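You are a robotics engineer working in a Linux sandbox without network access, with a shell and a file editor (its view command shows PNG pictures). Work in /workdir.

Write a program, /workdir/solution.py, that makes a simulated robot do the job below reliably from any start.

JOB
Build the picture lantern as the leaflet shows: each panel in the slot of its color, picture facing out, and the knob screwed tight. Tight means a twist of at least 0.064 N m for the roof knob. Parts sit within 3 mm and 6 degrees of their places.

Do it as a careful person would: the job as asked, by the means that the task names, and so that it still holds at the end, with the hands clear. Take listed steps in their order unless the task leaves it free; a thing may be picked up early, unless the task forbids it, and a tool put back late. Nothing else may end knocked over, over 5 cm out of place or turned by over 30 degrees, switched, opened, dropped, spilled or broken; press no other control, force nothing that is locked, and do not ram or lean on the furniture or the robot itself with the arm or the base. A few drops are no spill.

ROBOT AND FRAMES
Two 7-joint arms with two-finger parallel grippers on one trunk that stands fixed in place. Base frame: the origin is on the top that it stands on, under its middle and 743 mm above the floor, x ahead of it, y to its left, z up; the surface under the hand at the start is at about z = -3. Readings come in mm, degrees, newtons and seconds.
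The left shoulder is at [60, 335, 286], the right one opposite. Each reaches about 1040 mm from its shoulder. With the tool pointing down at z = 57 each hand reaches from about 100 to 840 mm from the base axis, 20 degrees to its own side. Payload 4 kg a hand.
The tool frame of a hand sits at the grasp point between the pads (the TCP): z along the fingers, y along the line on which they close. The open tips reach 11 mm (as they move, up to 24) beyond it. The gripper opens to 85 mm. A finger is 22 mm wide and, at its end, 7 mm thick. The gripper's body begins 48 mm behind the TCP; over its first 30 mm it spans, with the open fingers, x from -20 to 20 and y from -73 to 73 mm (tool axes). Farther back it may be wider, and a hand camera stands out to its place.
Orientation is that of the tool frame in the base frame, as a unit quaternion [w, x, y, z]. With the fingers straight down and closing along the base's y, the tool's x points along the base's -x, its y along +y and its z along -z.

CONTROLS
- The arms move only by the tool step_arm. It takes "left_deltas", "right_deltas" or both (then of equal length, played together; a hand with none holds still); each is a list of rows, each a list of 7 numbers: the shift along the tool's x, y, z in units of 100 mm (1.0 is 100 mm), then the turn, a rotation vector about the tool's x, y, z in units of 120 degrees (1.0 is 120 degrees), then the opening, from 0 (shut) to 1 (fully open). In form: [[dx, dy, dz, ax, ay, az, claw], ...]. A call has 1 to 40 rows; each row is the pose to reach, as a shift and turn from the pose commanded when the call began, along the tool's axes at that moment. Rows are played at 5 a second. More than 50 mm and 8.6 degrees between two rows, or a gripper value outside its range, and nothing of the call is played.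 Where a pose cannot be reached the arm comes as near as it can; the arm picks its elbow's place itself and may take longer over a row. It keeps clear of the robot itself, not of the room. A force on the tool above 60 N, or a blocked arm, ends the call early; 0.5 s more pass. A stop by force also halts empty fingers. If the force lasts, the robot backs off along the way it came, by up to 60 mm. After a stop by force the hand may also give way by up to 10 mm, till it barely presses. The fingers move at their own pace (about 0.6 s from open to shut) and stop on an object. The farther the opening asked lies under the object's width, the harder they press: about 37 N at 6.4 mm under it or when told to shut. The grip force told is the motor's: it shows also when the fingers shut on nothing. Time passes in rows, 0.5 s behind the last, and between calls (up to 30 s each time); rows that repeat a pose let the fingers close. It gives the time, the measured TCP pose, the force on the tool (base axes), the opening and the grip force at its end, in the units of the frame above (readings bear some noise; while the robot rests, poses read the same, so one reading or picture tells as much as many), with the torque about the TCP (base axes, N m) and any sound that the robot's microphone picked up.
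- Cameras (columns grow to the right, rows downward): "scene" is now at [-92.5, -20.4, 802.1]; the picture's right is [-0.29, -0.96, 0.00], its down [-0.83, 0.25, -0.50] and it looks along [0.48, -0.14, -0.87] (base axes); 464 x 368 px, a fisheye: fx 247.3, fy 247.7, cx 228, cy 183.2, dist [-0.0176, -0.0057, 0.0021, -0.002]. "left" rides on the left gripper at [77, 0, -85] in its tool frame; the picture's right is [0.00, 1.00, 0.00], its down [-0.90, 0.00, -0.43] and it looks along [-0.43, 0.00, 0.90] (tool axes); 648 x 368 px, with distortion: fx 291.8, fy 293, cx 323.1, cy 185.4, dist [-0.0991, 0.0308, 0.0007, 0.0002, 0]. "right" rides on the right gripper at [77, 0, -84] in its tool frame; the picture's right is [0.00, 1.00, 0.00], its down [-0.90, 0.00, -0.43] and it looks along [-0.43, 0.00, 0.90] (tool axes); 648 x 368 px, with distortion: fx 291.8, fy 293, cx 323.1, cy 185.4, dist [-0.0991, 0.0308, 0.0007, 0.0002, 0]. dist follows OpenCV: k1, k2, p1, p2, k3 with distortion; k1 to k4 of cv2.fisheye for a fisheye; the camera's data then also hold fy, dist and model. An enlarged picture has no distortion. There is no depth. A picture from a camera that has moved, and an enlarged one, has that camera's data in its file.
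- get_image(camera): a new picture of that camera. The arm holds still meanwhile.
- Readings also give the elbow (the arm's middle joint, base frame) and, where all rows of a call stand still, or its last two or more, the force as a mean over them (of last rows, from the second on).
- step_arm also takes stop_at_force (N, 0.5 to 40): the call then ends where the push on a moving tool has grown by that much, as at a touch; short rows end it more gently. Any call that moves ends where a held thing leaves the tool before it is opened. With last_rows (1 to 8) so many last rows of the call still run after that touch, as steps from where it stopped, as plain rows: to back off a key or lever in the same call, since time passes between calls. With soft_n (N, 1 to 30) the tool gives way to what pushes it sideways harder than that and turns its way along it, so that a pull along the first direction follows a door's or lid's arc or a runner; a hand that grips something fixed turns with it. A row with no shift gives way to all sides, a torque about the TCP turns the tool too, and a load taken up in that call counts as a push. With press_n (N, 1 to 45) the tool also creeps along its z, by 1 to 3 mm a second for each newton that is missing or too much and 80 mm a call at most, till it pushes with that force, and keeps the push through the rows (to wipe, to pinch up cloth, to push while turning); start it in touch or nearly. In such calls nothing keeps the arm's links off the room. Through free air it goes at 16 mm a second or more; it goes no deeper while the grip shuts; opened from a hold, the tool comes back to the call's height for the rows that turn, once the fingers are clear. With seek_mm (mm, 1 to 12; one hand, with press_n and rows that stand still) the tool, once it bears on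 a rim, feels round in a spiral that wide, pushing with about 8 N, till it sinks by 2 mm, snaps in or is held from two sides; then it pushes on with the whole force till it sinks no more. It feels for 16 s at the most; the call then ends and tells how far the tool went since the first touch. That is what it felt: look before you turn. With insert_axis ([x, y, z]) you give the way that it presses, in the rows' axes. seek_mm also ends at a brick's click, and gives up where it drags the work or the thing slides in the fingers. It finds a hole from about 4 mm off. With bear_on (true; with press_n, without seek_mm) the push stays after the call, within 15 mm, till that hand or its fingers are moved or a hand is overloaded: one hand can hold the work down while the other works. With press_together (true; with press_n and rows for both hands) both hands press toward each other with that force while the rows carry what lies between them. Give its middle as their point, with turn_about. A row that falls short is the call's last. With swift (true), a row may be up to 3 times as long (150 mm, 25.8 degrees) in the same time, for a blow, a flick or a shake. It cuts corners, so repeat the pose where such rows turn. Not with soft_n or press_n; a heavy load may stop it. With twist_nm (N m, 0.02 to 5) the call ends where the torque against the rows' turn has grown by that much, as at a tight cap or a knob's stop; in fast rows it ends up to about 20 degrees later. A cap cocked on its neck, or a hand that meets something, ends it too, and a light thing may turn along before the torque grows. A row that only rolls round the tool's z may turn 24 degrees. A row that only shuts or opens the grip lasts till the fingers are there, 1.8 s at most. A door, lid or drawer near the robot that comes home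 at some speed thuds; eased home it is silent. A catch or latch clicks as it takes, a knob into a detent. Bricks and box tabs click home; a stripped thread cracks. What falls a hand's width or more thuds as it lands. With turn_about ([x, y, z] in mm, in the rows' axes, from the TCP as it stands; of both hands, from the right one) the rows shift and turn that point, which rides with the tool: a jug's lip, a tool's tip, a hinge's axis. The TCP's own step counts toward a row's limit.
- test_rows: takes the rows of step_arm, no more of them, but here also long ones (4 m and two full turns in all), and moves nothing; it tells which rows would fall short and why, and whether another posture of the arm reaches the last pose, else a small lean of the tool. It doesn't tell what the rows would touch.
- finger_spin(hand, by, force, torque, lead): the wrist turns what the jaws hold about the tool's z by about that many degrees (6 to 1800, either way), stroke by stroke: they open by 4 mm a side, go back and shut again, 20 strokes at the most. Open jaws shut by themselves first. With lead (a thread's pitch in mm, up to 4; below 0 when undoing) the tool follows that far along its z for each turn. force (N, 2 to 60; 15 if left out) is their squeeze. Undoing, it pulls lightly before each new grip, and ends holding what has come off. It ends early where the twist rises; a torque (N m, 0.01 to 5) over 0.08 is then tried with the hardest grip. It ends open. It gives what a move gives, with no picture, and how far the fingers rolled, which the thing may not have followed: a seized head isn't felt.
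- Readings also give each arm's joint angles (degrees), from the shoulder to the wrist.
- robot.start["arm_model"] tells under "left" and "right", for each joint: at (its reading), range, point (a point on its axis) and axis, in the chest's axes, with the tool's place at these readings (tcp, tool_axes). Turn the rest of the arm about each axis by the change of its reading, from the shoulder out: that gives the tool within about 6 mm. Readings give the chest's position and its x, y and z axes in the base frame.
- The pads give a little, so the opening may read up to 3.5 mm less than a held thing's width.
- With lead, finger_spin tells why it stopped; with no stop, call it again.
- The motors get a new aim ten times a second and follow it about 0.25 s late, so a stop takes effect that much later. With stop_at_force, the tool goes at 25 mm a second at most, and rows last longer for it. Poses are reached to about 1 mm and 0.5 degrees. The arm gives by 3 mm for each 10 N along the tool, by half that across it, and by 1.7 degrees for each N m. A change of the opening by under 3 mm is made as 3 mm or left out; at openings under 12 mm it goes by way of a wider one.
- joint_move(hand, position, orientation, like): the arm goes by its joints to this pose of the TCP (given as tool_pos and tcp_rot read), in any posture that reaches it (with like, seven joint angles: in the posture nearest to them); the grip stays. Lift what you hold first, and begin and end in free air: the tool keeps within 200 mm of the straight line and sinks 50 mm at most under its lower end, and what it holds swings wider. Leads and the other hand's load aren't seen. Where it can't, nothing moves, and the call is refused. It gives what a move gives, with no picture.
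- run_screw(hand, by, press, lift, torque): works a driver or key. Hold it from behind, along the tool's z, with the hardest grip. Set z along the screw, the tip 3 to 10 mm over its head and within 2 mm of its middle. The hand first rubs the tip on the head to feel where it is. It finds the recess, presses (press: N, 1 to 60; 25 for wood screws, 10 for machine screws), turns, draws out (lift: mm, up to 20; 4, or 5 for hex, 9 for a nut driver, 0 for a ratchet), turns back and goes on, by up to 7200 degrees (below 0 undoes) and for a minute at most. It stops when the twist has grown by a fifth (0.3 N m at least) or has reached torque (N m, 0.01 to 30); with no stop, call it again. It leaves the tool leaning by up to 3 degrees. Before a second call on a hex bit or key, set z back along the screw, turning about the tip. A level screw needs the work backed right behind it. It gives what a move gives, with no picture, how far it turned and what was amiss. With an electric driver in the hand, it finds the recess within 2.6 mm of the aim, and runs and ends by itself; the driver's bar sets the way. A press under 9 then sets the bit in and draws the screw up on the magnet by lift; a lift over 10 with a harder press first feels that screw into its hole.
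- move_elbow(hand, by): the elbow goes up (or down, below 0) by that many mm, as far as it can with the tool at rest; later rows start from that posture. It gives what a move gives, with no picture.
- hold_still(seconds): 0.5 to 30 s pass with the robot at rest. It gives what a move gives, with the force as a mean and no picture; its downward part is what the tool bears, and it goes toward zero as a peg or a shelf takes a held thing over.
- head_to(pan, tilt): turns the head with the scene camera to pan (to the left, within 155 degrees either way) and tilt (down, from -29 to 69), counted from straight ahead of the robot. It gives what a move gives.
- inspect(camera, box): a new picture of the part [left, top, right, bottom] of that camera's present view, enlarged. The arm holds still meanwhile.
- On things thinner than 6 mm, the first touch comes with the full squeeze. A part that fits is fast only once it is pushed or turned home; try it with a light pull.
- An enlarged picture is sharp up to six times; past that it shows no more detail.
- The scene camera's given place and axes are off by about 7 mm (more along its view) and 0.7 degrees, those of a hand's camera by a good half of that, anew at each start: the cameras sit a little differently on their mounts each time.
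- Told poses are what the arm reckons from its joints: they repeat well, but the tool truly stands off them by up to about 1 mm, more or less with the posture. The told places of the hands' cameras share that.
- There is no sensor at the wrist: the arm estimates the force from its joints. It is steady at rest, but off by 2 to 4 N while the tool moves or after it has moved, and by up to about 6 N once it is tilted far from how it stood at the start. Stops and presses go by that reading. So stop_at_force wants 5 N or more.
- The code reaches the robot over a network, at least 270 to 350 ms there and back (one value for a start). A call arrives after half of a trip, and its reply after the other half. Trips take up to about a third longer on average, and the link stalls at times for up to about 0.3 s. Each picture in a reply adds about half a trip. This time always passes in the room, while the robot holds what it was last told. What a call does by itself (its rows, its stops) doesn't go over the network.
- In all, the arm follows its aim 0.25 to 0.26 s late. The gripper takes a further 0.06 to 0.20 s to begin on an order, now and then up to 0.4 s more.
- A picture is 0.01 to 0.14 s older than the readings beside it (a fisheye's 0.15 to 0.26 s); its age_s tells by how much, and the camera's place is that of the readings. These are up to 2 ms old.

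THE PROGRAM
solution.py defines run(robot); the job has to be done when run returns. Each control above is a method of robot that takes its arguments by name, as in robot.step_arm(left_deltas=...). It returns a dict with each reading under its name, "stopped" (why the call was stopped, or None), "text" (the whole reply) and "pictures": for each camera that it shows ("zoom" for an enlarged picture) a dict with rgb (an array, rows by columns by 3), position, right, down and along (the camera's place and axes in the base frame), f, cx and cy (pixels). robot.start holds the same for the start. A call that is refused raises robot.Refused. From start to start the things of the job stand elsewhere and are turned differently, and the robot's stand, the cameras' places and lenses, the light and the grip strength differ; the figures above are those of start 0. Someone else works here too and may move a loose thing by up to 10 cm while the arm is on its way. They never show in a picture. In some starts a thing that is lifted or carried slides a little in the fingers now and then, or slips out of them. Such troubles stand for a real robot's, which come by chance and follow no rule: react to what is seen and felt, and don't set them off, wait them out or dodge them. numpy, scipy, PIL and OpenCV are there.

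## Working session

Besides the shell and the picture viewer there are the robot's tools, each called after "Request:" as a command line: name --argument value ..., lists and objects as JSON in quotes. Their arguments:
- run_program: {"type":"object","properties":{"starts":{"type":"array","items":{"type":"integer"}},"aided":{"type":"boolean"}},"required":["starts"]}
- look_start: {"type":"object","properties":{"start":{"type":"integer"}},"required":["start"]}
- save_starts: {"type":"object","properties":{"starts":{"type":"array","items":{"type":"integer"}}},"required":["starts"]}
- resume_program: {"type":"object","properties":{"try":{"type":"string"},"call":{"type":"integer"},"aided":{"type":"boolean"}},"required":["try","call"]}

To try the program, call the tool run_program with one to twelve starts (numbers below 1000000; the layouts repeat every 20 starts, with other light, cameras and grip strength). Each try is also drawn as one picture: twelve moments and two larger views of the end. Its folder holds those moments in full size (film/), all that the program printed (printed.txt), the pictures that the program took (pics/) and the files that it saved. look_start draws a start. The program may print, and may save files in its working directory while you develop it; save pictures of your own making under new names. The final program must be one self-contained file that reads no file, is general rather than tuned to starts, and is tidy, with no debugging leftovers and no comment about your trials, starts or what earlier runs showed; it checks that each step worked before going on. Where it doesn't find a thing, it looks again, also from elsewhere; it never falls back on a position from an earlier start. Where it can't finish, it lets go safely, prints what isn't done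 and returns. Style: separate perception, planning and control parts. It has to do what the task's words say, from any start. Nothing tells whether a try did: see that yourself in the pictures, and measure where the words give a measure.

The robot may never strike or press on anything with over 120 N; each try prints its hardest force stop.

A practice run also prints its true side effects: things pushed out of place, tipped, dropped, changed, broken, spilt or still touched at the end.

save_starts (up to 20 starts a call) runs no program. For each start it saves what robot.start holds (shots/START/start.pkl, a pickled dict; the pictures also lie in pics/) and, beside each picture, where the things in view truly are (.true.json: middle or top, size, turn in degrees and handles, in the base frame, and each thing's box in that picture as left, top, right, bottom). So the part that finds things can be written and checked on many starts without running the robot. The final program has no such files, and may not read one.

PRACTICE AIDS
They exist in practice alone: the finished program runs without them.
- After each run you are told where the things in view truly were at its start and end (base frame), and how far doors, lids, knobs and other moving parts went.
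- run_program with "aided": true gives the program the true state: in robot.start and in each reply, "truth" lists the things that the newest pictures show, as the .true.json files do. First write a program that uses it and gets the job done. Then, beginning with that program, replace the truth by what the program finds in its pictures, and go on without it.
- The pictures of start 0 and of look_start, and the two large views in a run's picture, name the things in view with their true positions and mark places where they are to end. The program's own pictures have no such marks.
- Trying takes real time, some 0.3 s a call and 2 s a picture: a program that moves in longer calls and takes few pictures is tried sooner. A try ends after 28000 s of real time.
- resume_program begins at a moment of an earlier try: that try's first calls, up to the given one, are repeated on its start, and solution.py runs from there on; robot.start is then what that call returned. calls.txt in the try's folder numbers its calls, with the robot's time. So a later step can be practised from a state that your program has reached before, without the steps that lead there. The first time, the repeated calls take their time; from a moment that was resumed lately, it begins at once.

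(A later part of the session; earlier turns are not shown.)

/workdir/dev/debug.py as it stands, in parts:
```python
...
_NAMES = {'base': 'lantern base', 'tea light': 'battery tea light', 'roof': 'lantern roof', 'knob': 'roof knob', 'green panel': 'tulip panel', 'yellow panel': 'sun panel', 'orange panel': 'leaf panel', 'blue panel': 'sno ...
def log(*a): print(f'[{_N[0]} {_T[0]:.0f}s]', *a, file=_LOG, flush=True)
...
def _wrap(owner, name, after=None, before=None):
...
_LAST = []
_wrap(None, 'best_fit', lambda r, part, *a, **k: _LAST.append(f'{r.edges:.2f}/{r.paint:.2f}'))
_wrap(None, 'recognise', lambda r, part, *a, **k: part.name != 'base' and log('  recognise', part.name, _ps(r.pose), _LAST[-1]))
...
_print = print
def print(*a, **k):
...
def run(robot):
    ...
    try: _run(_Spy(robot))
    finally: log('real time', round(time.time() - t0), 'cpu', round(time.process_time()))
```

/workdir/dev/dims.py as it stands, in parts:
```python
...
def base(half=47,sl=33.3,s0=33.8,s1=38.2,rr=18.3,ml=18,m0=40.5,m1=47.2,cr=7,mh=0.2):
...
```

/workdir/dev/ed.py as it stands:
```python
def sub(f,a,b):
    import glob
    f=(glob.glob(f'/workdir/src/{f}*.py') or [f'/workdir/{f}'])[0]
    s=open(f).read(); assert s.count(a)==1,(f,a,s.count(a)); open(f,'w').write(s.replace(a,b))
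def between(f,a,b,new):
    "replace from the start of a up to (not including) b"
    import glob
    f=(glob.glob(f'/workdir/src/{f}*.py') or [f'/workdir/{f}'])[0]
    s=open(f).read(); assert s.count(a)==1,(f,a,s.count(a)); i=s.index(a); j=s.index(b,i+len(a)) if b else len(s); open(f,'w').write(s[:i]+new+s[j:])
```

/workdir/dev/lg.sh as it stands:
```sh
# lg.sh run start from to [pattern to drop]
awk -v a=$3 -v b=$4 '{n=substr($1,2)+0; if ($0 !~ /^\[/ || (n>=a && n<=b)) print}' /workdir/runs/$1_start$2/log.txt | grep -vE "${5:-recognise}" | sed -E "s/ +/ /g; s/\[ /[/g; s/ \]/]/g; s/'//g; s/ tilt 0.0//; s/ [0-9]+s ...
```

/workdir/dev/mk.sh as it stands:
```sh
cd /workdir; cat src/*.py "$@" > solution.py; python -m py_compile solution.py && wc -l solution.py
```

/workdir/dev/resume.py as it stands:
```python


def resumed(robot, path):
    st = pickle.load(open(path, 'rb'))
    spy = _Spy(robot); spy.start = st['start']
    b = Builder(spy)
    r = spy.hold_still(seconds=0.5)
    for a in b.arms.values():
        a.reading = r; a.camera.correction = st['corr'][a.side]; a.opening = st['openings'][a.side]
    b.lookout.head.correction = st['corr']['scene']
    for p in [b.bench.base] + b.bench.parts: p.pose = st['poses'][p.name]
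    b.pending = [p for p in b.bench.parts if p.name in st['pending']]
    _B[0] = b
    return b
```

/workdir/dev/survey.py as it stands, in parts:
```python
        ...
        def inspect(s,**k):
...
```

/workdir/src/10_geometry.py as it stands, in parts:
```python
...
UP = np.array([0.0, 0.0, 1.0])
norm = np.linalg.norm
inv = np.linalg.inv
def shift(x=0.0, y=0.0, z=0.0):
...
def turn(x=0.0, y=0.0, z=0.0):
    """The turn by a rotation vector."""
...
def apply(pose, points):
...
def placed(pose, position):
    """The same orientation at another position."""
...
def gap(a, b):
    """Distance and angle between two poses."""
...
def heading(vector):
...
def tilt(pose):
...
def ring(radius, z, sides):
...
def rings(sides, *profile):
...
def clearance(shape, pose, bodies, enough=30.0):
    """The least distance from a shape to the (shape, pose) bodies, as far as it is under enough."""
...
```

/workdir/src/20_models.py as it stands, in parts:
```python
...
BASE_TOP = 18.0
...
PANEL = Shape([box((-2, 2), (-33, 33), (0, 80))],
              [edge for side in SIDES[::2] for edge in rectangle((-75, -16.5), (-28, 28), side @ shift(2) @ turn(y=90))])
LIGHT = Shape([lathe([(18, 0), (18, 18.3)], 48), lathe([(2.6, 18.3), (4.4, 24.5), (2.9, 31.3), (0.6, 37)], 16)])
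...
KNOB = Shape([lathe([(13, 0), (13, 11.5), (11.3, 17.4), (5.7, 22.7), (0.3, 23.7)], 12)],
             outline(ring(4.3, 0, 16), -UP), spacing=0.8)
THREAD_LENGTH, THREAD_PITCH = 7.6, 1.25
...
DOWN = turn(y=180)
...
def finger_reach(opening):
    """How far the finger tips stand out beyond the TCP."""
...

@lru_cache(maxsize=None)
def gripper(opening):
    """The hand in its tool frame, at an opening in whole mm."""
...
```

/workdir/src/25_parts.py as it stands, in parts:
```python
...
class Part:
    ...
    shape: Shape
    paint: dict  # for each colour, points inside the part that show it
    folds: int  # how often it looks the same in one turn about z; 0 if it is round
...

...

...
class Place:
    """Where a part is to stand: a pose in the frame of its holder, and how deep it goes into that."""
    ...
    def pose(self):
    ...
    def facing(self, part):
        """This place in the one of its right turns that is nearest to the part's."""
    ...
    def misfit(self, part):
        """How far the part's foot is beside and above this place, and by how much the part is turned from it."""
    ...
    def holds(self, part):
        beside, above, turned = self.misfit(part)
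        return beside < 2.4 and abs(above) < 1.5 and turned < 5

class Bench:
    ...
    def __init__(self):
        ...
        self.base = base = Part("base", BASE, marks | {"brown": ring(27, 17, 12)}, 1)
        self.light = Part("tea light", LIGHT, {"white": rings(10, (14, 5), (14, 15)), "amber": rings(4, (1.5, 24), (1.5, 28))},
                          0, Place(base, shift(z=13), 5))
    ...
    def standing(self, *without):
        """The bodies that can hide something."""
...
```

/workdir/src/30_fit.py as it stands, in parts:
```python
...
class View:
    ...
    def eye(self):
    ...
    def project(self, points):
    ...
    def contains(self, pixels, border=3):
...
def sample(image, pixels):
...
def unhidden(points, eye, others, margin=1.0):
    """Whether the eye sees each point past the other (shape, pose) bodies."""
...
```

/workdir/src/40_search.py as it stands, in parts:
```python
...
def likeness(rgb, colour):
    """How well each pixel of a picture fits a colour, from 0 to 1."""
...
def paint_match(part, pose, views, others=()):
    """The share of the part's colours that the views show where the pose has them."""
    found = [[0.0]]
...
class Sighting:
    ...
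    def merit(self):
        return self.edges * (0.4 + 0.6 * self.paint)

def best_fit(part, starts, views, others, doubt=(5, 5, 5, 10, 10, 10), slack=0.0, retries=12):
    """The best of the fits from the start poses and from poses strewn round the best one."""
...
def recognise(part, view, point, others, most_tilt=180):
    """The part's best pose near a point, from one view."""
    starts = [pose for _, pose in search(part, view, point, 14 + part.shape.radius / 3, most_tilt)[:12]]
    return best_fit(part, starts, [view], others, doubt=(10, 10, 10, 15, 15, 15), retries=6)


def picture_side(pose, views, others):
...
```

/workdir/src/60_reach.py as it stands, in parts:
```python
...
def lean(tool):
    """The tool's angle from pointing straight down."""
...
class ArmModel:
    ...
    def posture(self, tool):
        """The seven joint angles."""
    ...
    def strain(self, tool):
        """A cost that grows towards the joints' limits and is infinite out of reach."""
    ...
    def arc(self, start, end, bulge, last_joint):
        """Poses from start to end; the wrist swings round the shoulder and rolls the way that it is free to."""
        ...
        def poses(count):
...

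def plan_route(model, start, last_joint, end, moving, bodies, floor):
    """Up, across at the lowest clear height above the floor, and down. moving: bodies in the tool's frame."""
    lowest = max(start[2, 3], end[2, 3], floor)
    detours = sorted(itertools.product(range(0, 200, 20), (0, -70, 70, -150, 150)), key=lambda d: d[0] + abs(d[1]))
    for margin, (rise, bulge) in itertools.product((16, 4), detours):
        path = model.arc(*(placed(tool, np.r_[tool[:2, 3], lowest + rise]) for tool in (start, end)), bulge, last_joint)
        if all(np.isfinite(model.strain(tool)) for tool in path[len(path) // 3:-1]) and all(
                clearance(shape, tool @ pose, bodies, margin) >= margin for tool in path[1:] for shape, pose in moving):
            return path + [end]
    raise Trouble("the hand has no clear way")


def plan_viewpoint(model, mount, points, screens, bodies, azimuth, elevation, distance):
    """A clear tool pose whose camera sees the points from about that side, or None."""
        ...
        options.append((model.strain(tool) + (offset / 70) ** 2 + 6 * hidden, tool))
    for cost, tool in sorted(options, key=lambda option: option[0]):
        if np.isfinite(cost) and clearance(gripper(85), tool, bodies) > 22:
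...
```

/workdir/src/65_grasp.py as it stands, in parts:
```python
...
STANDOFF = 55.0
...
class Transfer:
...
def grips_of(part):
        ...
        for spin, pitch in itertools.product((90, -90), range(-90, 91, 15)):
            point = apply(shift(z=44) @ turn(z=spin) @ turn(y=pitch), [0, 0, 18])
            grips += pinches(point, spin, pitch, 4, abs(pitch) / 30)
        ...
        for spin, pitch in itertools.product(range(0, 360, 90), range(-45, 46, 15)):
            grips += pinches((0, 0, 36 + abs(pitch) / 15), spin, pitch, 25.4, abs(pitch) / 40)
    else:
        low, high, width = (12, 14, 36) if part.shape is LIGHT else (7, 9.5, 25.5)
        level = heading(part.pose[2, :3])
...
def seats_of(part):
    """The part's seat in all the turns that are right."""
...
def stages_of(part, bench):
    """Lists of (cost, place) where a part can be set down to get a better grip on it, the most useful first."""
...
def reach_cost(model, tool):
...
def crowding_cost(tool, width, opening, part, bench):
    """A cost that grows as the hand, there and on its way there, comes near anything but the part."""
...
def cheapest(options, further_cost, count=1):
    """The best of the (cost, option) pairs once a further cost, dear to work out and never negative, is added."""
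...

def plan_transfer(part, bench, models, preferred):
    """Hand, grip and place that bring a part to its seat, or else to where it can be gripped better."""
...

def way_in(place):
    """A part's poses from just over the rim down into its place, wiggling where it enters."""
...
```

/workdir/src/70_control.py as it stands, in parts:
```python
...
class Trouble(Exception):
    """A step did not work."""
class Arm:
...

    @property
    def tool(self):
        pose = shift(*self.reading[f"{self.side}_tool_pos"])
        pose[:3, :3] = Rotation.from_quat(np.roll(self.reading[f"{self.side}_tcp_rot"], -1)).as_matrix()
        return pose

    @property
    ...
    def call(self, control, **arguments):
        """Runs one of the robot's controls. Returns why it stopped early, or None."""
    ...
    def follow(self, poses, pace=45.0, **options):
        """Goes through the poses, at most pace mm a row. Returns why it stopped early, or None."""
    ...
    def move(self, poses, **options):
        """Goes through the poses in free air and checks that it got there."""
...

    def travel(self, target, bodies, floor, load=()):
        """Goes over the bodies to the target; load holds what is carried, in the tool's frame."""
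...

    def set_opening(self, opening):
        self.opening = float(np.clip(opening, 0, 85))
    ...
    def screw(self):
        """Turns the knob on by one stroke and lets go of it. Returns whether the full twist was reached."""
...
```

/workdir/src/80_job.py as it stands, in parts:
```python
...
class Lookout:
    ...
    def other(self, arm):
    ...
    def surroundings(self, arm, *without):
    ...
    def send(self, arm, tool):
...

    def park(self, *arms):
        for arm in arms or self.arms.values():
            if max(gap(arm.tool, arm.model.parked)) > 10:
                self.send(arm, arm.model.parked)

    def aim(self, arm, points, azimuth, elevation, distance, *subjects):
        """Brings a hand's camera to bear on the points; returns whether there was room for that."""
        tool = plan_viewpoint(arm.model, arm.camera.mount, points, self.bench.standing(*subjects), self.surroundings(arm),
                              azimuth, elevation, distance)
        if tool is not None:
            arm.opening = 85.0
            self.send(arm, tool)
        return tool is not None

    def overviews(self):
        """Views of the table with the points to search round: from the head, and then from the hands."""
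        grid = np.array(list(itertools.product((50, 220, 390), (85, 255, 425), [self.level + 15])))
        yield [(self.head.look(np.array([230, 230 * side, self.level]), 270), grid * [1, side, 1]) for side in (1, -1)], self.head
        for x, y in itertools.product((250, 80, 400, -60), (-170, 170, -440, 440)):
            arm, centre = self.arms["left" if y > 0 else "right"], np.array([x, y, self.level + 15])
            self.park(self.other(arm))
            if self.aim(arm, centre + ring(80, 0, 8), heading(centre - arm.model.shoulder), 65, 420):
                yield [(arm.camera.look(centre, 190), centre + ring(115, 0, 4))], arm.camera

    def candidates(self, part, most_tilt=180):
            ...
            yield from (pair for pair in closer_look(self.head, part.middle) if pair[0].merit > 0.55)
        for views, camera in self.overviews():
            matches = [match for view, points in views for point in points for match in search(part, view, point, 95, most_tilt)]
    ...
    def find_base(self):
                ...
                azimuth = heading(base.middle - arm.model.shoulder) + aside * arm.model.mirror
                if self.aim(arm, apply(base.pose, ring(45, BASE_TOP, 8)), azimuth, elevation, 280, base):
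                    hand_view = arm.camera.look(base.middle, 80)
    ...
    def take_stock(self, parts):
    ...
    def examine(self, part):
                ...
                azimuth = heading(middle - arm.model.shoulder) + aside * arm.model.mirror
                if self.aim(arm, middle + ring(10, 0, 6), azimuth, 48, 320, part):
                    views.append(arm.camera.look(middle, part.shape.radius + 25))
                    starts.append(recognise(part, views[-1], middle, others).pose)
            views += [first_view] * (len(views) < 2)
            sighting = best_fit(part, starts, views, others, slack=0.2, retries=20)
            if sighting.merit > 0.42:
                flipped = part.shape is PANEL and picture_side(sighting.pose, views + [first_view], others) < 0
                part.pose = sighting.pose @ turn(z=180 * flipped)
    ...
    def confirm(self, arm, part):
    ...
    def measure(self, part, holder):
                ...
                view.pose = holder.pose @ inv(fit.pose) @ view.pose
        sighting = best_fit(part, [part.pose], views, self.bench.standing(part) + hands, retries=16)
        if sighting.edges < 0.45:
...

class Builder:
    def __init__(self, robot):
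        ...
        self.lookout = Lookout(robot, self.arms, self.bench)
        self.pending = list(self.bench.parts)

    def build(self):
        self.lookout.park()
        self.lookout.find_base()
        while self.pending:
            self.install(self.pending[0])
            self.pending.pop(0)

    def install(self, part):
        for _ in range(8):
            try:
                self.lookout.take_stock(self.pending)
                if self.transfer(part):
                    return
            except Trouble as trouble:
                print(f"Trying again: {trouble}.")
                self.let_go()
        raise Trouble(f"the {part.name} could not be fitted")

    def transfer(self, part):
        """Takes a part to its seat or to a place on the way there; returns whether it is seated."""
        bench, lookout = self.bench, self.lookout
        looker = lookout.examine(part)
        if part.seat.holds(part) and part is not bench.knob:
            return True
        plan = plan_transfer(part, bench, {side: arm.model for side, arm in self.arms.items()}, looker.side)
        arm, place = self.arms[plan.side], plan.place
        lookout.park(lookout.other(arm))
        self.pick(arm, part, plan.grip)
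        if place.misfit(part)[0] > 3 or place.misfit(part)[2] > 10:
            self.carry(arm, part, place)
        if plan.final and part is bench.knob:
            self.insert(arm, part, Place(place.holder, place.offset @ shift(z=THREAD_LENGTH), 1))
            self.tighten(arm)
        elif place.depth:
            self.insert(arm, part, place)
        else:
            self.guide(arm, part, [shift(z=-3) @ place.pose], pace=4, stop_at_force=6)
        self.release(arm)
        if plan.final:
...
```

View /workdir/dev/v.png

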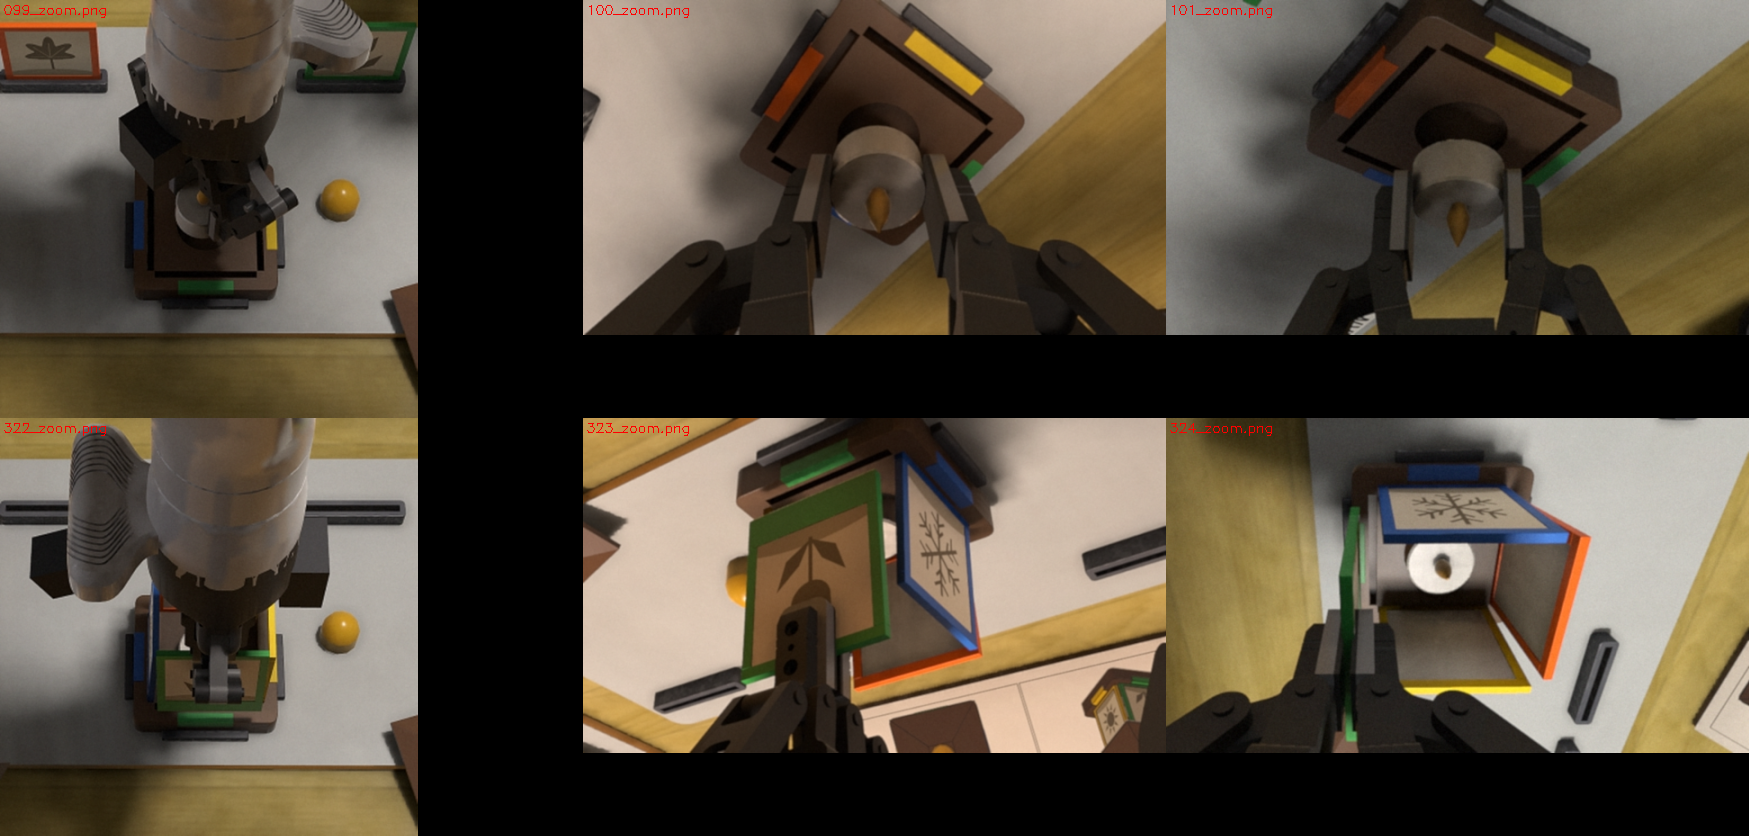

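```bash
cd /workdir; python - <<'E'
import sys; sys.path.insert(0,'dev')
from ed import *
# ---- parts
sub('25','paint: dict  # for each colour, points inside the part that show it','paint: dict  # for each colour, the most telling first, points inside the part that show it')
sub('25','{"white": rings(10, (14, 5), (14, 15)), "amber": rings(4, (1.5, 24), (1.5, 28))}','{"amber": rings(4, (1.5, 24), (1.5, 28)), "white": rings(10, (14, 5), (14, 15))}')
sub('25','return beside < 2.4 and abs(above) < 1.5 and turned < 5','return beside < 2.4 and -4 < above < 1.8 and turned < 5')
# ---- search
between('40','''    """The share of the part's colours that''','@lru_cache','''    """How well the views show the part's colours where the pose has them, from 0 to 1."""
    shown = []
    for colour, points in part.paint.items():
        points, found = apply(pose, points), []
        for view in views:
            pixels = view.project(points)
            seen = view.contains(pixels) & unhidden(points, view.eye, others)
            found.extend(likeness(sample(view.rgb, pixels[None]), colour)[0, seen])
        shown += [found] if found else []
    return float(np.sqrt(np.mean(shown[0]) * np.concatenate(shown).mean())) if shown else 0.0


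''')
sub('40','return self.edges * (0.4 + 0.6 * self.paint)','return self.edges * np.interp(self.paint, [0, 0.6, 1], [0.2, 0.8, 1])')
# ---- reach
between('60','def plan_route(','''    raise Trouble("the hand has no clear''','''def plan_route(model, start, last_joint, end, moving, bodies, floor):
    """Up, across at the lowest clear height above the floor, and down. moving: bodies in the tool's frame."""
    lowest = max(start[2, 3], end[2, 3], floor)
    detours = sorted(itertools.product(range(0, 200, 20), (0, -70, 70, -150, 150)), key=lambda d: d[0] + abs(d[1]))
    for margin, (rise, bulge) in itertools.product((20, 4), detours):
        path = model.arc(*(placed(tool, np.r_[tool[:2, 3], lowest + rise]) for tool in (start, end)), bulge, last_joint)
        in_reach = [np.isfinite(model.strain(tool)) for tool in path[:-1]]
        if in_reach == sorted(in_reach) and all(
                clearance(shape, tool @ pose, bodies, margin) >= margin for tool in path[1:] for shape, pose in moving):
            return path + [end]
''')
between('60','def plan_viewpoint(','    for cost, tool in sorted(options','''def plan_viewpoint(model, mount, points, screens, bodies, wish, partner=None):
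    """A clear tool pose whose camera sees the points, or None.

    wish: azimuth, elevation and distance of the camera; partner: another eye, whose line of sight is best crossed.
    """
    (azimuth, elevation, distance), centre, options = wish, points.mean(axis=0), []
    for offset in range(-180, 180, 15):
        camera = shift(*centre) @ turn(z=azimuth + offset - 90) @ turn(x=90 + elevation) @ shift(z=-distance)
        tool = camera @ inv(mount)
        hidden = 1 - unhidden(points, camera[:3, 3], screens).mean()
        in_line = 0 if partner is None else np.cos(np.radians(azimuth + offset - heading(partner - centre))) ** 4
        options.append((model.strain(tool) + (offset / 70) ** 2 + 6 * hidden + 2 * in_line, tool))
''')
# ---- grasp
sub('65','turn(y=pitch), [0, 0, 18])','turn(y=pitch), [0, 0, 6])')
sub('65','(0, 0, 36 + abs(pitch) / 15)','(0, 0, 35 + abs(pitch) / 12)')
sub('65','(12, 14, 36) if part.shape is LIGHT else (7, 9.5, 25.5)','(11, 14, 36) if part.shape is LIGHT else (6, 9.5, 25.5)')
between('65','def plan_transfer(','def way_in','''def plan_place(part, bench, model, grip, places):
    """The best of the (cost, place) that a hand with this grip can get to, in a list; it is empty if there is none."""
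    options = [(cost + reach_cost(model, place.pose @ grip.tool), place) for cost, place in places]
    return cheapest(options, lambda place: crowding_cost(place.pose @ grip.tool, grip.width, grip.width + 10, part, bench))


def plan_transfer(part, bench, models, preferred, failed):
    """Hand, grip and place that bring a part to its seat, or else to where it can be gripped better.

    failed: tool poses from which taking the part has not worked; grips near them are shunned.
    """
    def pick_cost(pick):
        return crowding_cost(part.pose @ pick[1].tool, pick[1].width, pick[1].opening, part, bench)

    def shunning(tool):
        return sum(np.exp(-norm(np.divide(gap(tool, other), (15, 25)))) for other in failed)

    def suits_seat(grip):
        """The knob is screwed about the tool's axis, and a panel's edges must stay free."""
        return lean(grip.tool) < (1 if part.shape is KNOB else 50) and grip.width < 60

    picks = [(grip.cost + shunning(tool) + reach_cost(model, tool) + 0.3 * (side != preferred), (side, grip))
             for grip in grips_of(part) for tool in [part.pose @ grip.tool] for side, model in models.items()]
    for stage, places in enumerate(itertools.chain([seats_of(part)], stages_of(part, bench))):
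        plans, kinds = [], {}
        for cost, (side, grip) in picks:
            if stage or suits_seat(grip):
                kinds.setdefault((side, grip.width, *grip.tool[2, :3].round(2)), []).append((cost, (side, grip)))
        for cost, (side, grip) in itertools.chain(*(cheapest(kind, pick_cost, 2) for kind in kinds.values())):
            plans += [(cost + more, Transfer(side, grip, place, stage == 0))
                      for more, place in plan_place(part, bench, models[side], grip, places)]
        if plans:
            return min(plans, key=lambda plan: plan[0])[1]
    raise Trouble(f"no hand can get at the {part.name}")


''')
# ---- control
sub('70','''    def set_opening(self''','''    def untangle(self):
        """Goes up and then, by its joints, into the usual posture high over the parking place."""
        goal = shift(z=90) @ self.model.parked
        self.follow([placed(self.tool, np.r_[self.tool[:2, 3], goal[2, 3]])], pace=25)
        self.call(self.robot.joint_move, hand=self.side, position=goal[:3, 3].tolist(), like=self.model.posture(goal).tolist(),
                  orientation=np.roll(Rotation.from_matrix(goal[:3, :3]).as_quat(), 1).tolist())

    def set_opening(self''')
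sub('70','''    @property
    def joints(self):''','''    @property
    def loaded(self):
        return self.width > self.opening + 2

    @property
    def joints(self):''')
# ---- job
between('80','    def park(self','    def overviews','''    def park(self, *arms):
        for arm in arms or sorted(self.arms.values(), key=lambda arm: gap(arm.tool, arm.model.parked)[0]):
            if max(gap(arm.tool, arm.model.parked)) > 10:
                try:
                    self.send(arm, arm.model.parked)
                except Trouble:
                    arm.untangle()
                    arm.move([arm.model.parked])

    def aim(self, arm, subject, points, wish, partner=None):
        """Brings a hand's camera to bear on points of the subject; returns whether it got there."""
        screens = self.bench.standing(subject) + [self.other(arm).body]
        tool = plan_viewpoint(arm.model, arm.camera.mount, points, screens, self.surroundings(arm), wish, partner)
        if tool is None:
            return False
        arm.opening = 85.0
        try:
            self.send(arm, tool)
        except Trouble:
            self.park(arm)
            return False
        return True

''')
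sub('80','def overviews(self):','def overviews(self, part):')
sub('80','in self.overviews():','in self.overviews(part):')
sub('80','self.aim(arm, centre + ring(80, 0, 8), heading(centre - arm.model.shoulder), 65, 420)','self.aim(arm, part, centre + ring(80, 0, 8), (heading(centre - arm.model.shoulder), 65, 420))')
sub('80','self.aim(arm, apply(base.pose, ring(45, BASE_TOP, 8)), azimuth, elevation, 280, base)','self.aim(arm, base, apply(base.pose, ring(45, BASE_TOP, 8)), (azimuth, elevation, 280))')
sub('80','if self.aim(arm, middle + ring(10, 0, 6), azimuth, 48, 320, part):','if self.aim(arm, part, middle + ring(10, 0, 6), (azimuth, 48, 320), views[0].eye if views else None):')
sub('80','''            views += [first_view] * (len(views) < 2)
''','''            views += [first_view] * (len(views) < 2)
            if part.shape is PANEL:
                starts += [start @ shift(z=80) @ turn(x=180) for start in starts]
''')
sub('40','''most_tilt)[:12]]
''','''most_tilt)[:12]]
    if part.pose is not None and norm(part.middle - point) < 5:
        starts.append(part.pose)
''')
between('80','''        sighting = best_fit(part, [part.pose], views, self.bench.standing(part) + hands''','class Builder','''        others = self.bench.standing(part) + hands
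        sunken = [shift(z=-slide) @ part.pose for slide in np.arange(0, min(0.7 * part.shape.radius, 34), 4)]
        sighting = best_fit(part, sunken, views, others, doubt=np.repeat([5, part.shape.radius / 13], 3))
        if sighting.edges < 0.45:
            raise Trouble(f"the {part.name} is not where it should be")
        part.pose = sighting.pose


''')
between('80','''        self.pending = list(self.bench.parts)
''',None,'''        self.pending = list(self.bench.parts)
        self.grip, self.failed_grips = None, []

    def build(self):
        self.lookout.park()
        self.lookout.find_base()
        while self.pending:
            self.install(self.pending[0])
            self.pending.pop(0)

    def install(self, part):
        for attempt in range(16):
            try:
                if attempt and part is self.bench.knob:
                    self.install(self.bench.roof)
                self.lookout.take_stock(self.pending)
                if self.transfer(part):
                    return
            except Trouble as trouble:
                print(f"Trying again: {trouble}.")
                self.let_go(part)
        raise Trouble(f"the {part.name} could not be fitted")

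    def transfer(self, part):
        """Takes a part to its seat or to a place on the way there; returns whether it is seated."""
        bench, lookout = self.bench, self.lookout
        looker = lookout.examine(part)
        if part.seat.misfit(part)[0] < 5 and part is not bench.knob and self.is_seated(part):
            return True
        plan = plan_transfer(part, bench, {side: arm.model for side, arm in self.arms.items()}, looker.side, self.failed_grips)
        arm, place = self.arms[plan.side], plan.place
        lookout.park(lookout.other(arm))
        self.pick(arm, part, plan.grip)
        if plan.final and part is bench.knob:
            self.deliver(arm, part, Place(place.holder, place.offset @ shift(z=THREAD_LENGTH), 1))
            self.tighten(arm)
        else:
            self.deliver(arm, part, place)
        self.release(arm)
        if plan.final and not self.is_seated(part):
            raise Trouble(f"the {part.name} does not sit right")
        return plan.final

    def is_seated(self, part):
        """Whether the part is seen to sit in its holder, and that holder in its own."""
        holder = part.seat.holder
        self.lookout.measure(part, holder)
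        return part.seat.holds(part) and (holder.seat is None or self.is_seated(holder))

    def pick(self, arm, part, grip):
        self.failed_grips.append(part.pose @ grip.tool)
        arm.opening = grip.opening
        self.lookout.send(arm, part.pose @ grip.tool @ shift(z=-STANDOFF))
        self.lookout.confirm(arm, part)
        tool = part.pose @ grip.tool
        arm.follow([tool], pace=5, stop_at_force=8)
        if gap(arm.tool, tool)[0] > 3:
            raise Trouble(f"the {arm.side} hand met something on its way to the {part.name}")
        arm.set_opening(grip.width - 10)
        if not arm.loaded or abs(arm.width - grip.width) > 3.5:
            arm.set_opening(grip.opening)
            raise Trouble(f"the {arm.side} hand did not get hold of the {part.name}")
        self.failed_grips.pop()
        self.grip, part.pose = grip, arm.tool @ inv(grip.tool)

    def deliver(self, arm, part, place):
        beside, _, turned = place.misfit(part)
        if beside > 3 or turned > 10:
            self.carry(arm, part, place)
        if place.depth:
            self.insert(arm, part, place)
        else:
            self.guide(arm, part, [shift(z=-3) @ place.pose], pace=4, stop_at_force=6)

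    def guide(self, arm, part, poses, **options):
        """Leads the held part through the poses."""
        hold = inv(part.pose) @ arm.tool
        arm.follow([pose @ hold for pose in poses], **options)
        self.keep_track(arm, part, hold)

    def keep_track(self, arm, part, hold):
        part.pose = arm.tool @ inv(hold)
        if not arm.loaded:
            raise Trouble(f"the {part.name} slipped out of the fingers")

    def carry(self, arm, part, place):
        way_out = part.pose[:3, 2] if tilt(part.pose) < 10 else UP
        self.guide(arm, part, [shift(*26 * way_out) @ part.pose], pace=9)
        hold = inv(part.pose) @ arm.tool
        outside = shift(10) if part.shape is PANEL and place.holder is self.bench.base and place.depth else np.eye(4)
        over = shift(z=place.depth + 22) @ place.pose @ outside
        try:
            arm.travel(over @ hold, self.lookout.surroundings(arm, part), self.lookout.level, [(part.shape, inv(hold))])
        finally:
            self.keep_track(arm, part, hold)

    def insert(self, arm, part, place):
        """Lines the held part up with its place under the eyes of all cameras, and eases it in."""
        watcher = self.lookout.other(arm)
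        points = apply(place.pose, ring(12, place.depth + 10, 6))
        self.lookout.aim(watcher, part, points, (80 * watcher.model.mirror, 38, 380), arm.camera.pose[:3, 3])
        for count in range(20):
            self.lookout.measure(part, place.holder)
            if place.holds(part):
                return
            beside, above, turned = place.misfit(part)
            start, *way = way_in(place.facing(part))
            if above < place.depth + 1:
                self.guide(arm, part, [shift(z=place.depth + 3 - above) @ part.pose], pace=4)
            elif beside > 0.8 + count / 30 or turned > max(1.5, 70 / part.shape.radius) or above > place.depth + 6:
                self.guide(arm, part, [shift(z=5) @ start, start], pace=5, stop_at_force=8)
            else:
                self.guide(arm, part, way, pace=2, stop_at_force=6)
        raise Trouble(f"the {part.name} did not go in")

    def tighten(self, arm):
        """Screws the knob down until it has taken the full twist twice, and then turns the roof square again."""
        knob, roof = self.bench.knob, self.bench.roof
        roll, twists = heading(-arm.tool[:3, 0]), 0
        for stroke in range(30):
            twists = twists + 1 if arm.screw() else 0
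            self.lookout.measure(knob, roof)
            over = shift(*apply(knob.pose, (finger_reach(25) + 3.5) * UP))
            arm.move([over @ turn(z=roll + back) @ DOWN for back in (-45, 60)])
            if twists == 2 or knob.seat.misfit(knob)[1] > max(THREAD_LENGTH + 1 - stroke * THREAD_PITCH / 4, 2):
                break
        if twists < 2 or not knob.seat.holds(knob):
            raise Trouble("the knob does not run down its thread")
        arm.set_opening(15)
        for _ in range(3):
            self.lookout.measure(roof, self.bench.base)
            if max(roof.seat.misfit(roof)) < 1.2:
                break
            self.guide(arm, roof, [roof.seat.facing(roof).pose] * 2, stop_at_force=8)

    def release(self, arm):
        arm.set_opening(arm.width + 11)
        arm.follow([arm.tool @ shift(z=-STANDOFF)], pace=12)

    def let_go(self, part):
        """After a mishap: puts down what a hand still holds, and draws the hands back."""
        for arm in self.arms.values():
            if arm.loaded and not (part is self.bench.knob and max(part.seat.misfit(part)) < THREAD_LENGTH + 2):
                self.set_aside(arm, part)
            if arm.loaded:
                self.release(arm)
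            elif arm.tool[2, 3] < self.lookout.level + 175:
                arm.follow([arm.tool @ shift(z=-STANDOFF)], pace=12)

    def set_aside(self, arm, part):
        try:
            self.lookout.park(self.lookout.other(arm))
            for places in stages_of(part, self.bench):
                for _, place in plan_place(part, self.bench, arm.model, self.grip, places):
                    return self.deliver(arm, part, place)
        except Trouble as trouble:
            print(f"Lowering the {part.name} where it is: {trouble}.")
        if arm.loaded:
            arm.follow([placed(arm.tool, np.r_[arm.tool[:2, 3], self.lookout.level])], pace=5, stop_at_force=6)


def run(robot):
    builder = Builder(robot)
    try:
        builder.build()
    except Trouble as trouble:
        print(f"Stopped: {trouble}. Not done: {', '.join(part.name for part in builder.pending)}.")
    try:
        builder.lookout.park()
    except Trouble as trouble:
        print(f"The hands could not be parked: {trouble}.")
''')
sub('70','return self.width > self.opening + 2','return self.width > self.opening + 2 and "left the tool" not in str(self.reading.get("stopped"))')
# ---- debug
sub('dev/debug.py','''    finally: log('real''','''    except Exception: log(traceback.format_exc()); _print('CRASH')
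    finally: pickle.dump(_FITS, open('fits.pkl', 'wb')); log('real''')
sub('dev/debug.py','''_wrap(None, 'best_fit', lambda r, part, *a, **k: _LAST.append(f'{r.edges:.2f}/{r.paint:.2f}'))''','''_FITS = []
_wrap(View, '__init__', lambda r, v, *a: setattr(v, 'call', _N[0]))
def _shape_name(sh):
    return next((k for k, v in globals().items() if v is sh), None) or next(f'gripper({w})' for w in range(100) if gripper(w) is sh)
def _fit(r, part, starts, views, others, **k):
    import sys
    _LAST.append(f'{r.edges:.2f}/{r.paint:.2f}')
    _FITS.append(dict(call=_N[0], part=part.name, by=sys._getframe(2).f_code.co_name, starts=starts, views=[(v.call, v.pose) for v in views], others=[(_shape_name(s), p) for s, p in others],
                      kw=k, pose=r.pose, edges=r.edges, paint=r.paint, truth=_TRUTH.get(_NAMES.get(part.name))))
_wrap(None, 'best_fit', _fit)
_wrap(Arm, 'set_opening', lambda r, a, o: log('  opening', round(o), a.width, a.tool[:3, 3].round(1), a.reading[a.side + '_force']))''')
E
cat > dev/x.py <<'E'
def run(robot):
    b = resumed(robot, '/workdir/runs/016_start2/state_218_yellow.pkl')
    try: b.transfer(b.pending[0])
    except Exception: log(traceback.format_exc())
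    for c in ('right', 'scene'): b.robot.get_image(camera=c)
E
sh dev/mk.sh dev/debug.py dev/resume.py dev/x.py
```

```text
1544 solution.py
```

Request:
resume_program --try "016_start2" --call 218 --aided true

```text
start 2: the program ran to its end; ended at 474 s after 23 calls; force stops 0; side effects: none; picture: runs/017_start2/film.png
truly, at the start (base frame, mm): tulip panel middle [406.0, -70.0, 47.0], turned -87.0 degrees; sun panel middle [389.0, 244.0, 47.0], turned -87.0 degrees; leaf panel middle [394.0, 139.0, 47.0], turned -87.0 degrees; snowflake panel middle [412.0, -175.0, 47.0], turned -87.0 degrees; battery tea light middle [238.0, 146.0, 26.0], turned -141.0 degrees; lantern roof middle [251.0, -90.0, 34.0], turned 17.0 degrees; roof knob middle [317.0, -238.0, 19.0], turned 171.0 degrees; folded yellow t-shirt middle [503.0, -402.0, 38.0], turned -86.0 degrees; folded yellow t-shirt middle [514.0, -409.0, 17.0], turned -88.0 degrees; shirts board middle [502.0, -405.0, 3.0], turned -87.0 degrees; lantern leaflet middle [618.0, 126.0, 132.0], turned -90.0 degrees; lantern board middle [332.0, 31.0, 9.0], turned -87.0 degrees; lantern base middle [282.0, 28.0, 16.0], turned -87.0 degrees; yellow t-shirt middle [437.0, 474.0, 33.0], its own corners (two of the hem, then the upper outer ends) [[447.0, 409.0, 1.0], [440.0, 457.0, 1.0], [534.0, 514.0, 0.0], [367.0, 416.0, 0.0]], the middle of its top edge [446.0, 553.0, 1.0], 19% lying open
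truly, at the end (base frame, mm): tulip panel middle [406.0, -70.0, 47.0], turned -87.0 degrees; sun panel middle [312.0, 190.0, 9.0], turned 93.0 degrees; leaf panel middle [316.0, 30.0, 51.0], turned 93.0 degrees; snowflake panel middle [280.0, 64.0, 51.0], turned -177.0 degrees; lantern roof middle [251.0, -90.0, 34.0], turned 17.0 degrees; roof knob middle [317.0, -238.0, 19.0], turned 171.0 degrees; lantern base middle [282.0, 28.0, 16.0], turned -87.0 degrees; lantern board middle [332.0, 31.0, 9.0], turned -87.0 degrees; yellow t-shirt middle [437.0, 474.0, 33.0], its own corners (two of the hem, then the upper outer ends) [[447.0, 409.0, 1.0], [440.0, 457.0, 1.0], [534.0, 514.0, 0.0], [367.0, 416.0, 0.0]], the middle of its top edge [446.0, 553.0, 1.0], 19% lying open; lantern leaflet middle [618.0, 126.0, 132.0], turned -90.0 degrees
```

```bash
cd /workdir; sh dev/lg.sh 017 2 0 100 "306\.\]"
```

```text
[3] === transfer yellow panel
[4] recognise yellow panel [340.3 198.5 3.3] yaw -170.3 tilt 90.2 0.99/1.00
[5] travel left [417. 283. 182.] lean 17 [-6 26 -9 100 -4 68 -28]
[6] recognise yellow panel [337.5 197.5 10.3] yaw -66.6 tilt 90.3 0.96/1.00
[7] travel left [350. 118. 182.] lean 17 [21 29 -31 100 22 72 10]
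[8] recognise yellow panel [337. 198.6 9.1] yaw 157.7 tilt 90.9 0.91/1.00
[8] picture_side 0.184
[8] examine yellow panel [337.5 197.5 10.6] yaw -58.5 tilt 90.9 0.89/1.00 | vs truth [-0.4 -0.1 1.] tilt 90
[8] plan right final False w 66 85 pitch 105 leans 14 15 to base [272.4 187.1 11.8] yaw 3.2 tilt 90.0
[13] travel right [319. 219. 82.] lean 14 [51 51 -13 74 -4 52 74]
[14] confirm [337.7 196.9 9.4] yaw -87.6 tilt 90.3 0.95/0.99 | vs truth [-0.4 -0.7 0.2] tilt 90
[16] opening 56 66.0 [310.6 228.6 28.3] [-0.5, -1.3, -1.1]
[17] guide 1 short [-0.37 -0.16 0.17 0.01 -0.05 -0.1] F [0.9 -1. -0.5] w 66.0
[18] travel right [314. 189. 53.] lean 15 [93 53 39 85 -24 45 -49]
[19] guide 1 short [-1.03 0.8 -0.36 0.07 0.28 0.17] F [1.6 -1.6 2.1] w 66.0
[20] opening 77 76.8 [313.3 189.9 28.1] [1.3, 0.4, -0.1]
```

```bash
cd /workdir; cat > dev/x.py <<'E'
def run(robot):
    log([l for l in robot.start['text'].split('\n') if l.startswith('right')])
    robot.inspect(camera='right', box=[150, 100, 500, 330])
    r = robot.hold_still(seconds=1); log(r['right_gripper_width'])
E
sh dev/mk.sh dev/debug.py dev/resume.py dev/x.py
```

```text
1543 solution.py
```

Request:
resume_program --try "016_start2" --call 230

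```text
start 2: the program ran to its end; ended at 458 s after 2 calls; force stops 0; side effects: lantern sun is still touched; picture: runs/018_start2/film.png
truly, at the start (base frame, mm): tulip panel middle [406.0, -70.0, 47.0], turned -87.0 degrees; sun panel middle [389.0, 244.0, 47.0], turned -87.0 degrees; leaf panel middle [394.0, 139.0, 47.0], turned -87.0 degrees; snowflake panel middle [412.0, -175.0, 47.0], turned -87.0 degrees; battery tea light middle [238.0, 146.0, 26.0], turned -141.0 degrees; lantern roof middle [251.0, -90.0, 34.0], turned 17.0 degrees; roof knob middle [317.0, -238.0, 19.0], turned 171.0 degrees; folded yellow t-shirt middle [503.0, -402.0, 38.0], turned -86.0 degrees; folded yellow t-shirt middle [514.0, -409.0, 17.0], turned -88.0 degrees; shirts board middle [502.0, -405.0, 3.0], turned -87.0 degrees; lantern leaflet middle [618.0, 126.0, 132.0], turned -90.0 degrees; lantern board middle [332.0, 31.0, 9.0], turned -87.0 degrees; lantern base middle [282.0, 28.0, 16.0], turned -87.0 degrees; yellow t-shirt middle [437.0, 474.0, 33.0], its own corners (two of the hem, then the upper outer ends) [[447.0, 409.0, 1.0], [440.0, 457.0, 1.0], [534.0, 514.0, 0.0], [367.0, 416.0, 0.0]], the middle of its top edge [446.0, 553.0, 1.0], 19% lying open
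truly, at the end (base frame, mm): tulip panel middle [406.0, -70.0, 47.0], turned -87.0 degrees; sun panel middle [312.0, 228.0, 9.0], turned -139.0 degrees; leaf panel middle [316.0, 30.0, 51.0], turned 93.0 degrees; snowflake panel middle [280.0, 64.0, 51.0], turned -177.0 degrees; battery tea light middle [282.0, 28.0, 39.0], turned -149.0 degrees; lantern roof middle [251.0, -90.0, 34.0], turned 17.0 degrees; lantern board middle [332.0, 31.0, 9.0], turned -87.0 degrees; lantern base middle [282.0, 28.0, 16.0], turned -87.0 degrees; yellow t-shirt middle [437.0, 474.0, 33.0], its own corners (two of the hem, then the upper outer ends) [[447.0, 409.0, 1.0], [440.0, 457.0, 1.0], [534.0, 514.0, 0.0], [367.0, 416.0, 0.0]], the middle of its top edge [446.0, 553.0, 1.0], 19% lying open; lantern leaflet middle [618.0, 126.0, 132.0], turned -90.0 degrees
```

```bash
cd /workdir; cat runs/018_start2/log.txt; python dev/mont.py 1 1.3 runs/018_start2/pics/*zoom.png
```

```text
[0 0s] ['right_tool_pos: [308.2, 232.6, 30.4]', 'right_tcp_rot: [-0.007, 0.419, 0.908, 0.002]', 'right_force: [0.9, 0.5, 4.9]', 'right_mean force: [0.3, -0.15, 3.76]', 'right_moment: [-0.02, 0.23, -0.04]', 'right_gripper_width: 56.8', 'right_grip_force: 1.2', 'right_joint angles: [61.6, 57.5, -8.7, 66.7, 7.9, 56.1, 59.8]', 'right_elbow: [233.2, -21.0, 512.9]', "right joints allow a turn about the tool's z of: [270.0, -140.0]"]
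[0 0s] 56.8
(484, 842, 3)
```

View /workdir/dev/v.png

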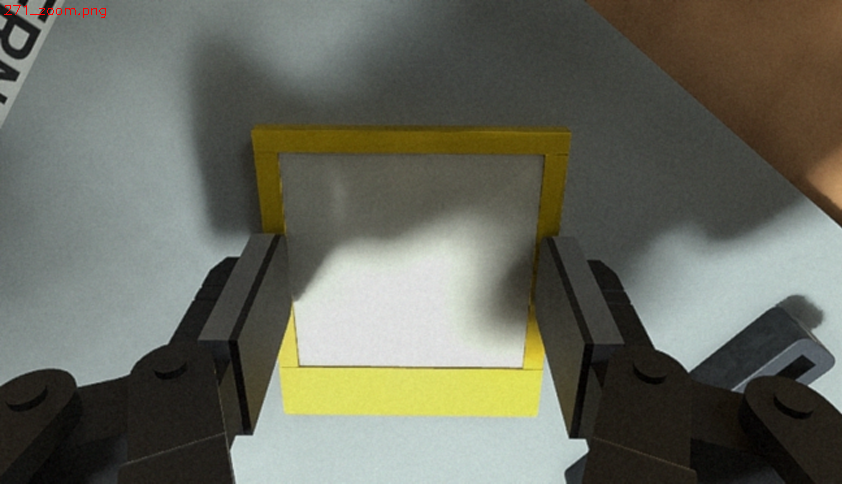

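```bash
cd /workdir; python - <<'E'
import sys; sys.path.insert(0,'dev')
from ed import *
sub('70','''    def travel(self''','''    def feel_to(self, target):
        """Goes slowly and exactly to the target unless it touches something. Returns how far it stayed off."""
        for _ in range(3):
            touched = self.follow([target], pace=5, stop_at_force=8)
            if touched or gap(self.tool, target)[0] < 0.9:
                break
        return gap(self.tool, target)[0]

    def travel(self''')
sub('80','''        tool = part.pose @ grip.tool
        arm.follow([tool], pace=5, stop_at_force=8)
        if gap(arm.tool, tool)[0] > 3:
''','''        if arm.feel_to(part.pose @ grip.tool) > 4:
''')
E
cat > dev/sm.sh <<'E'
# sm.sh run : one line per start
for d in $(ls -dv /workdir/runs/$1_start*); do echo -n "${d##*_}: "; grep -E "===|PRINT|real time|SOUND|Error" $d/log.txt | sed -E "s/ [0-9]+s\]/]/; s/=== transfer //; s/PRINT Trying again: (the )?/!/; s/ panel//; s/\['[0-9].*//; s/ +/ /g; s/\] /]/; s/SOUND heard: /~/" | cut -c1-60 | tr '\n' ' ' | cut -c1-${2:-700}; echo; done
E
sh dev/mk.sh dev/debug.py
```

```text
1531 solution.py
```

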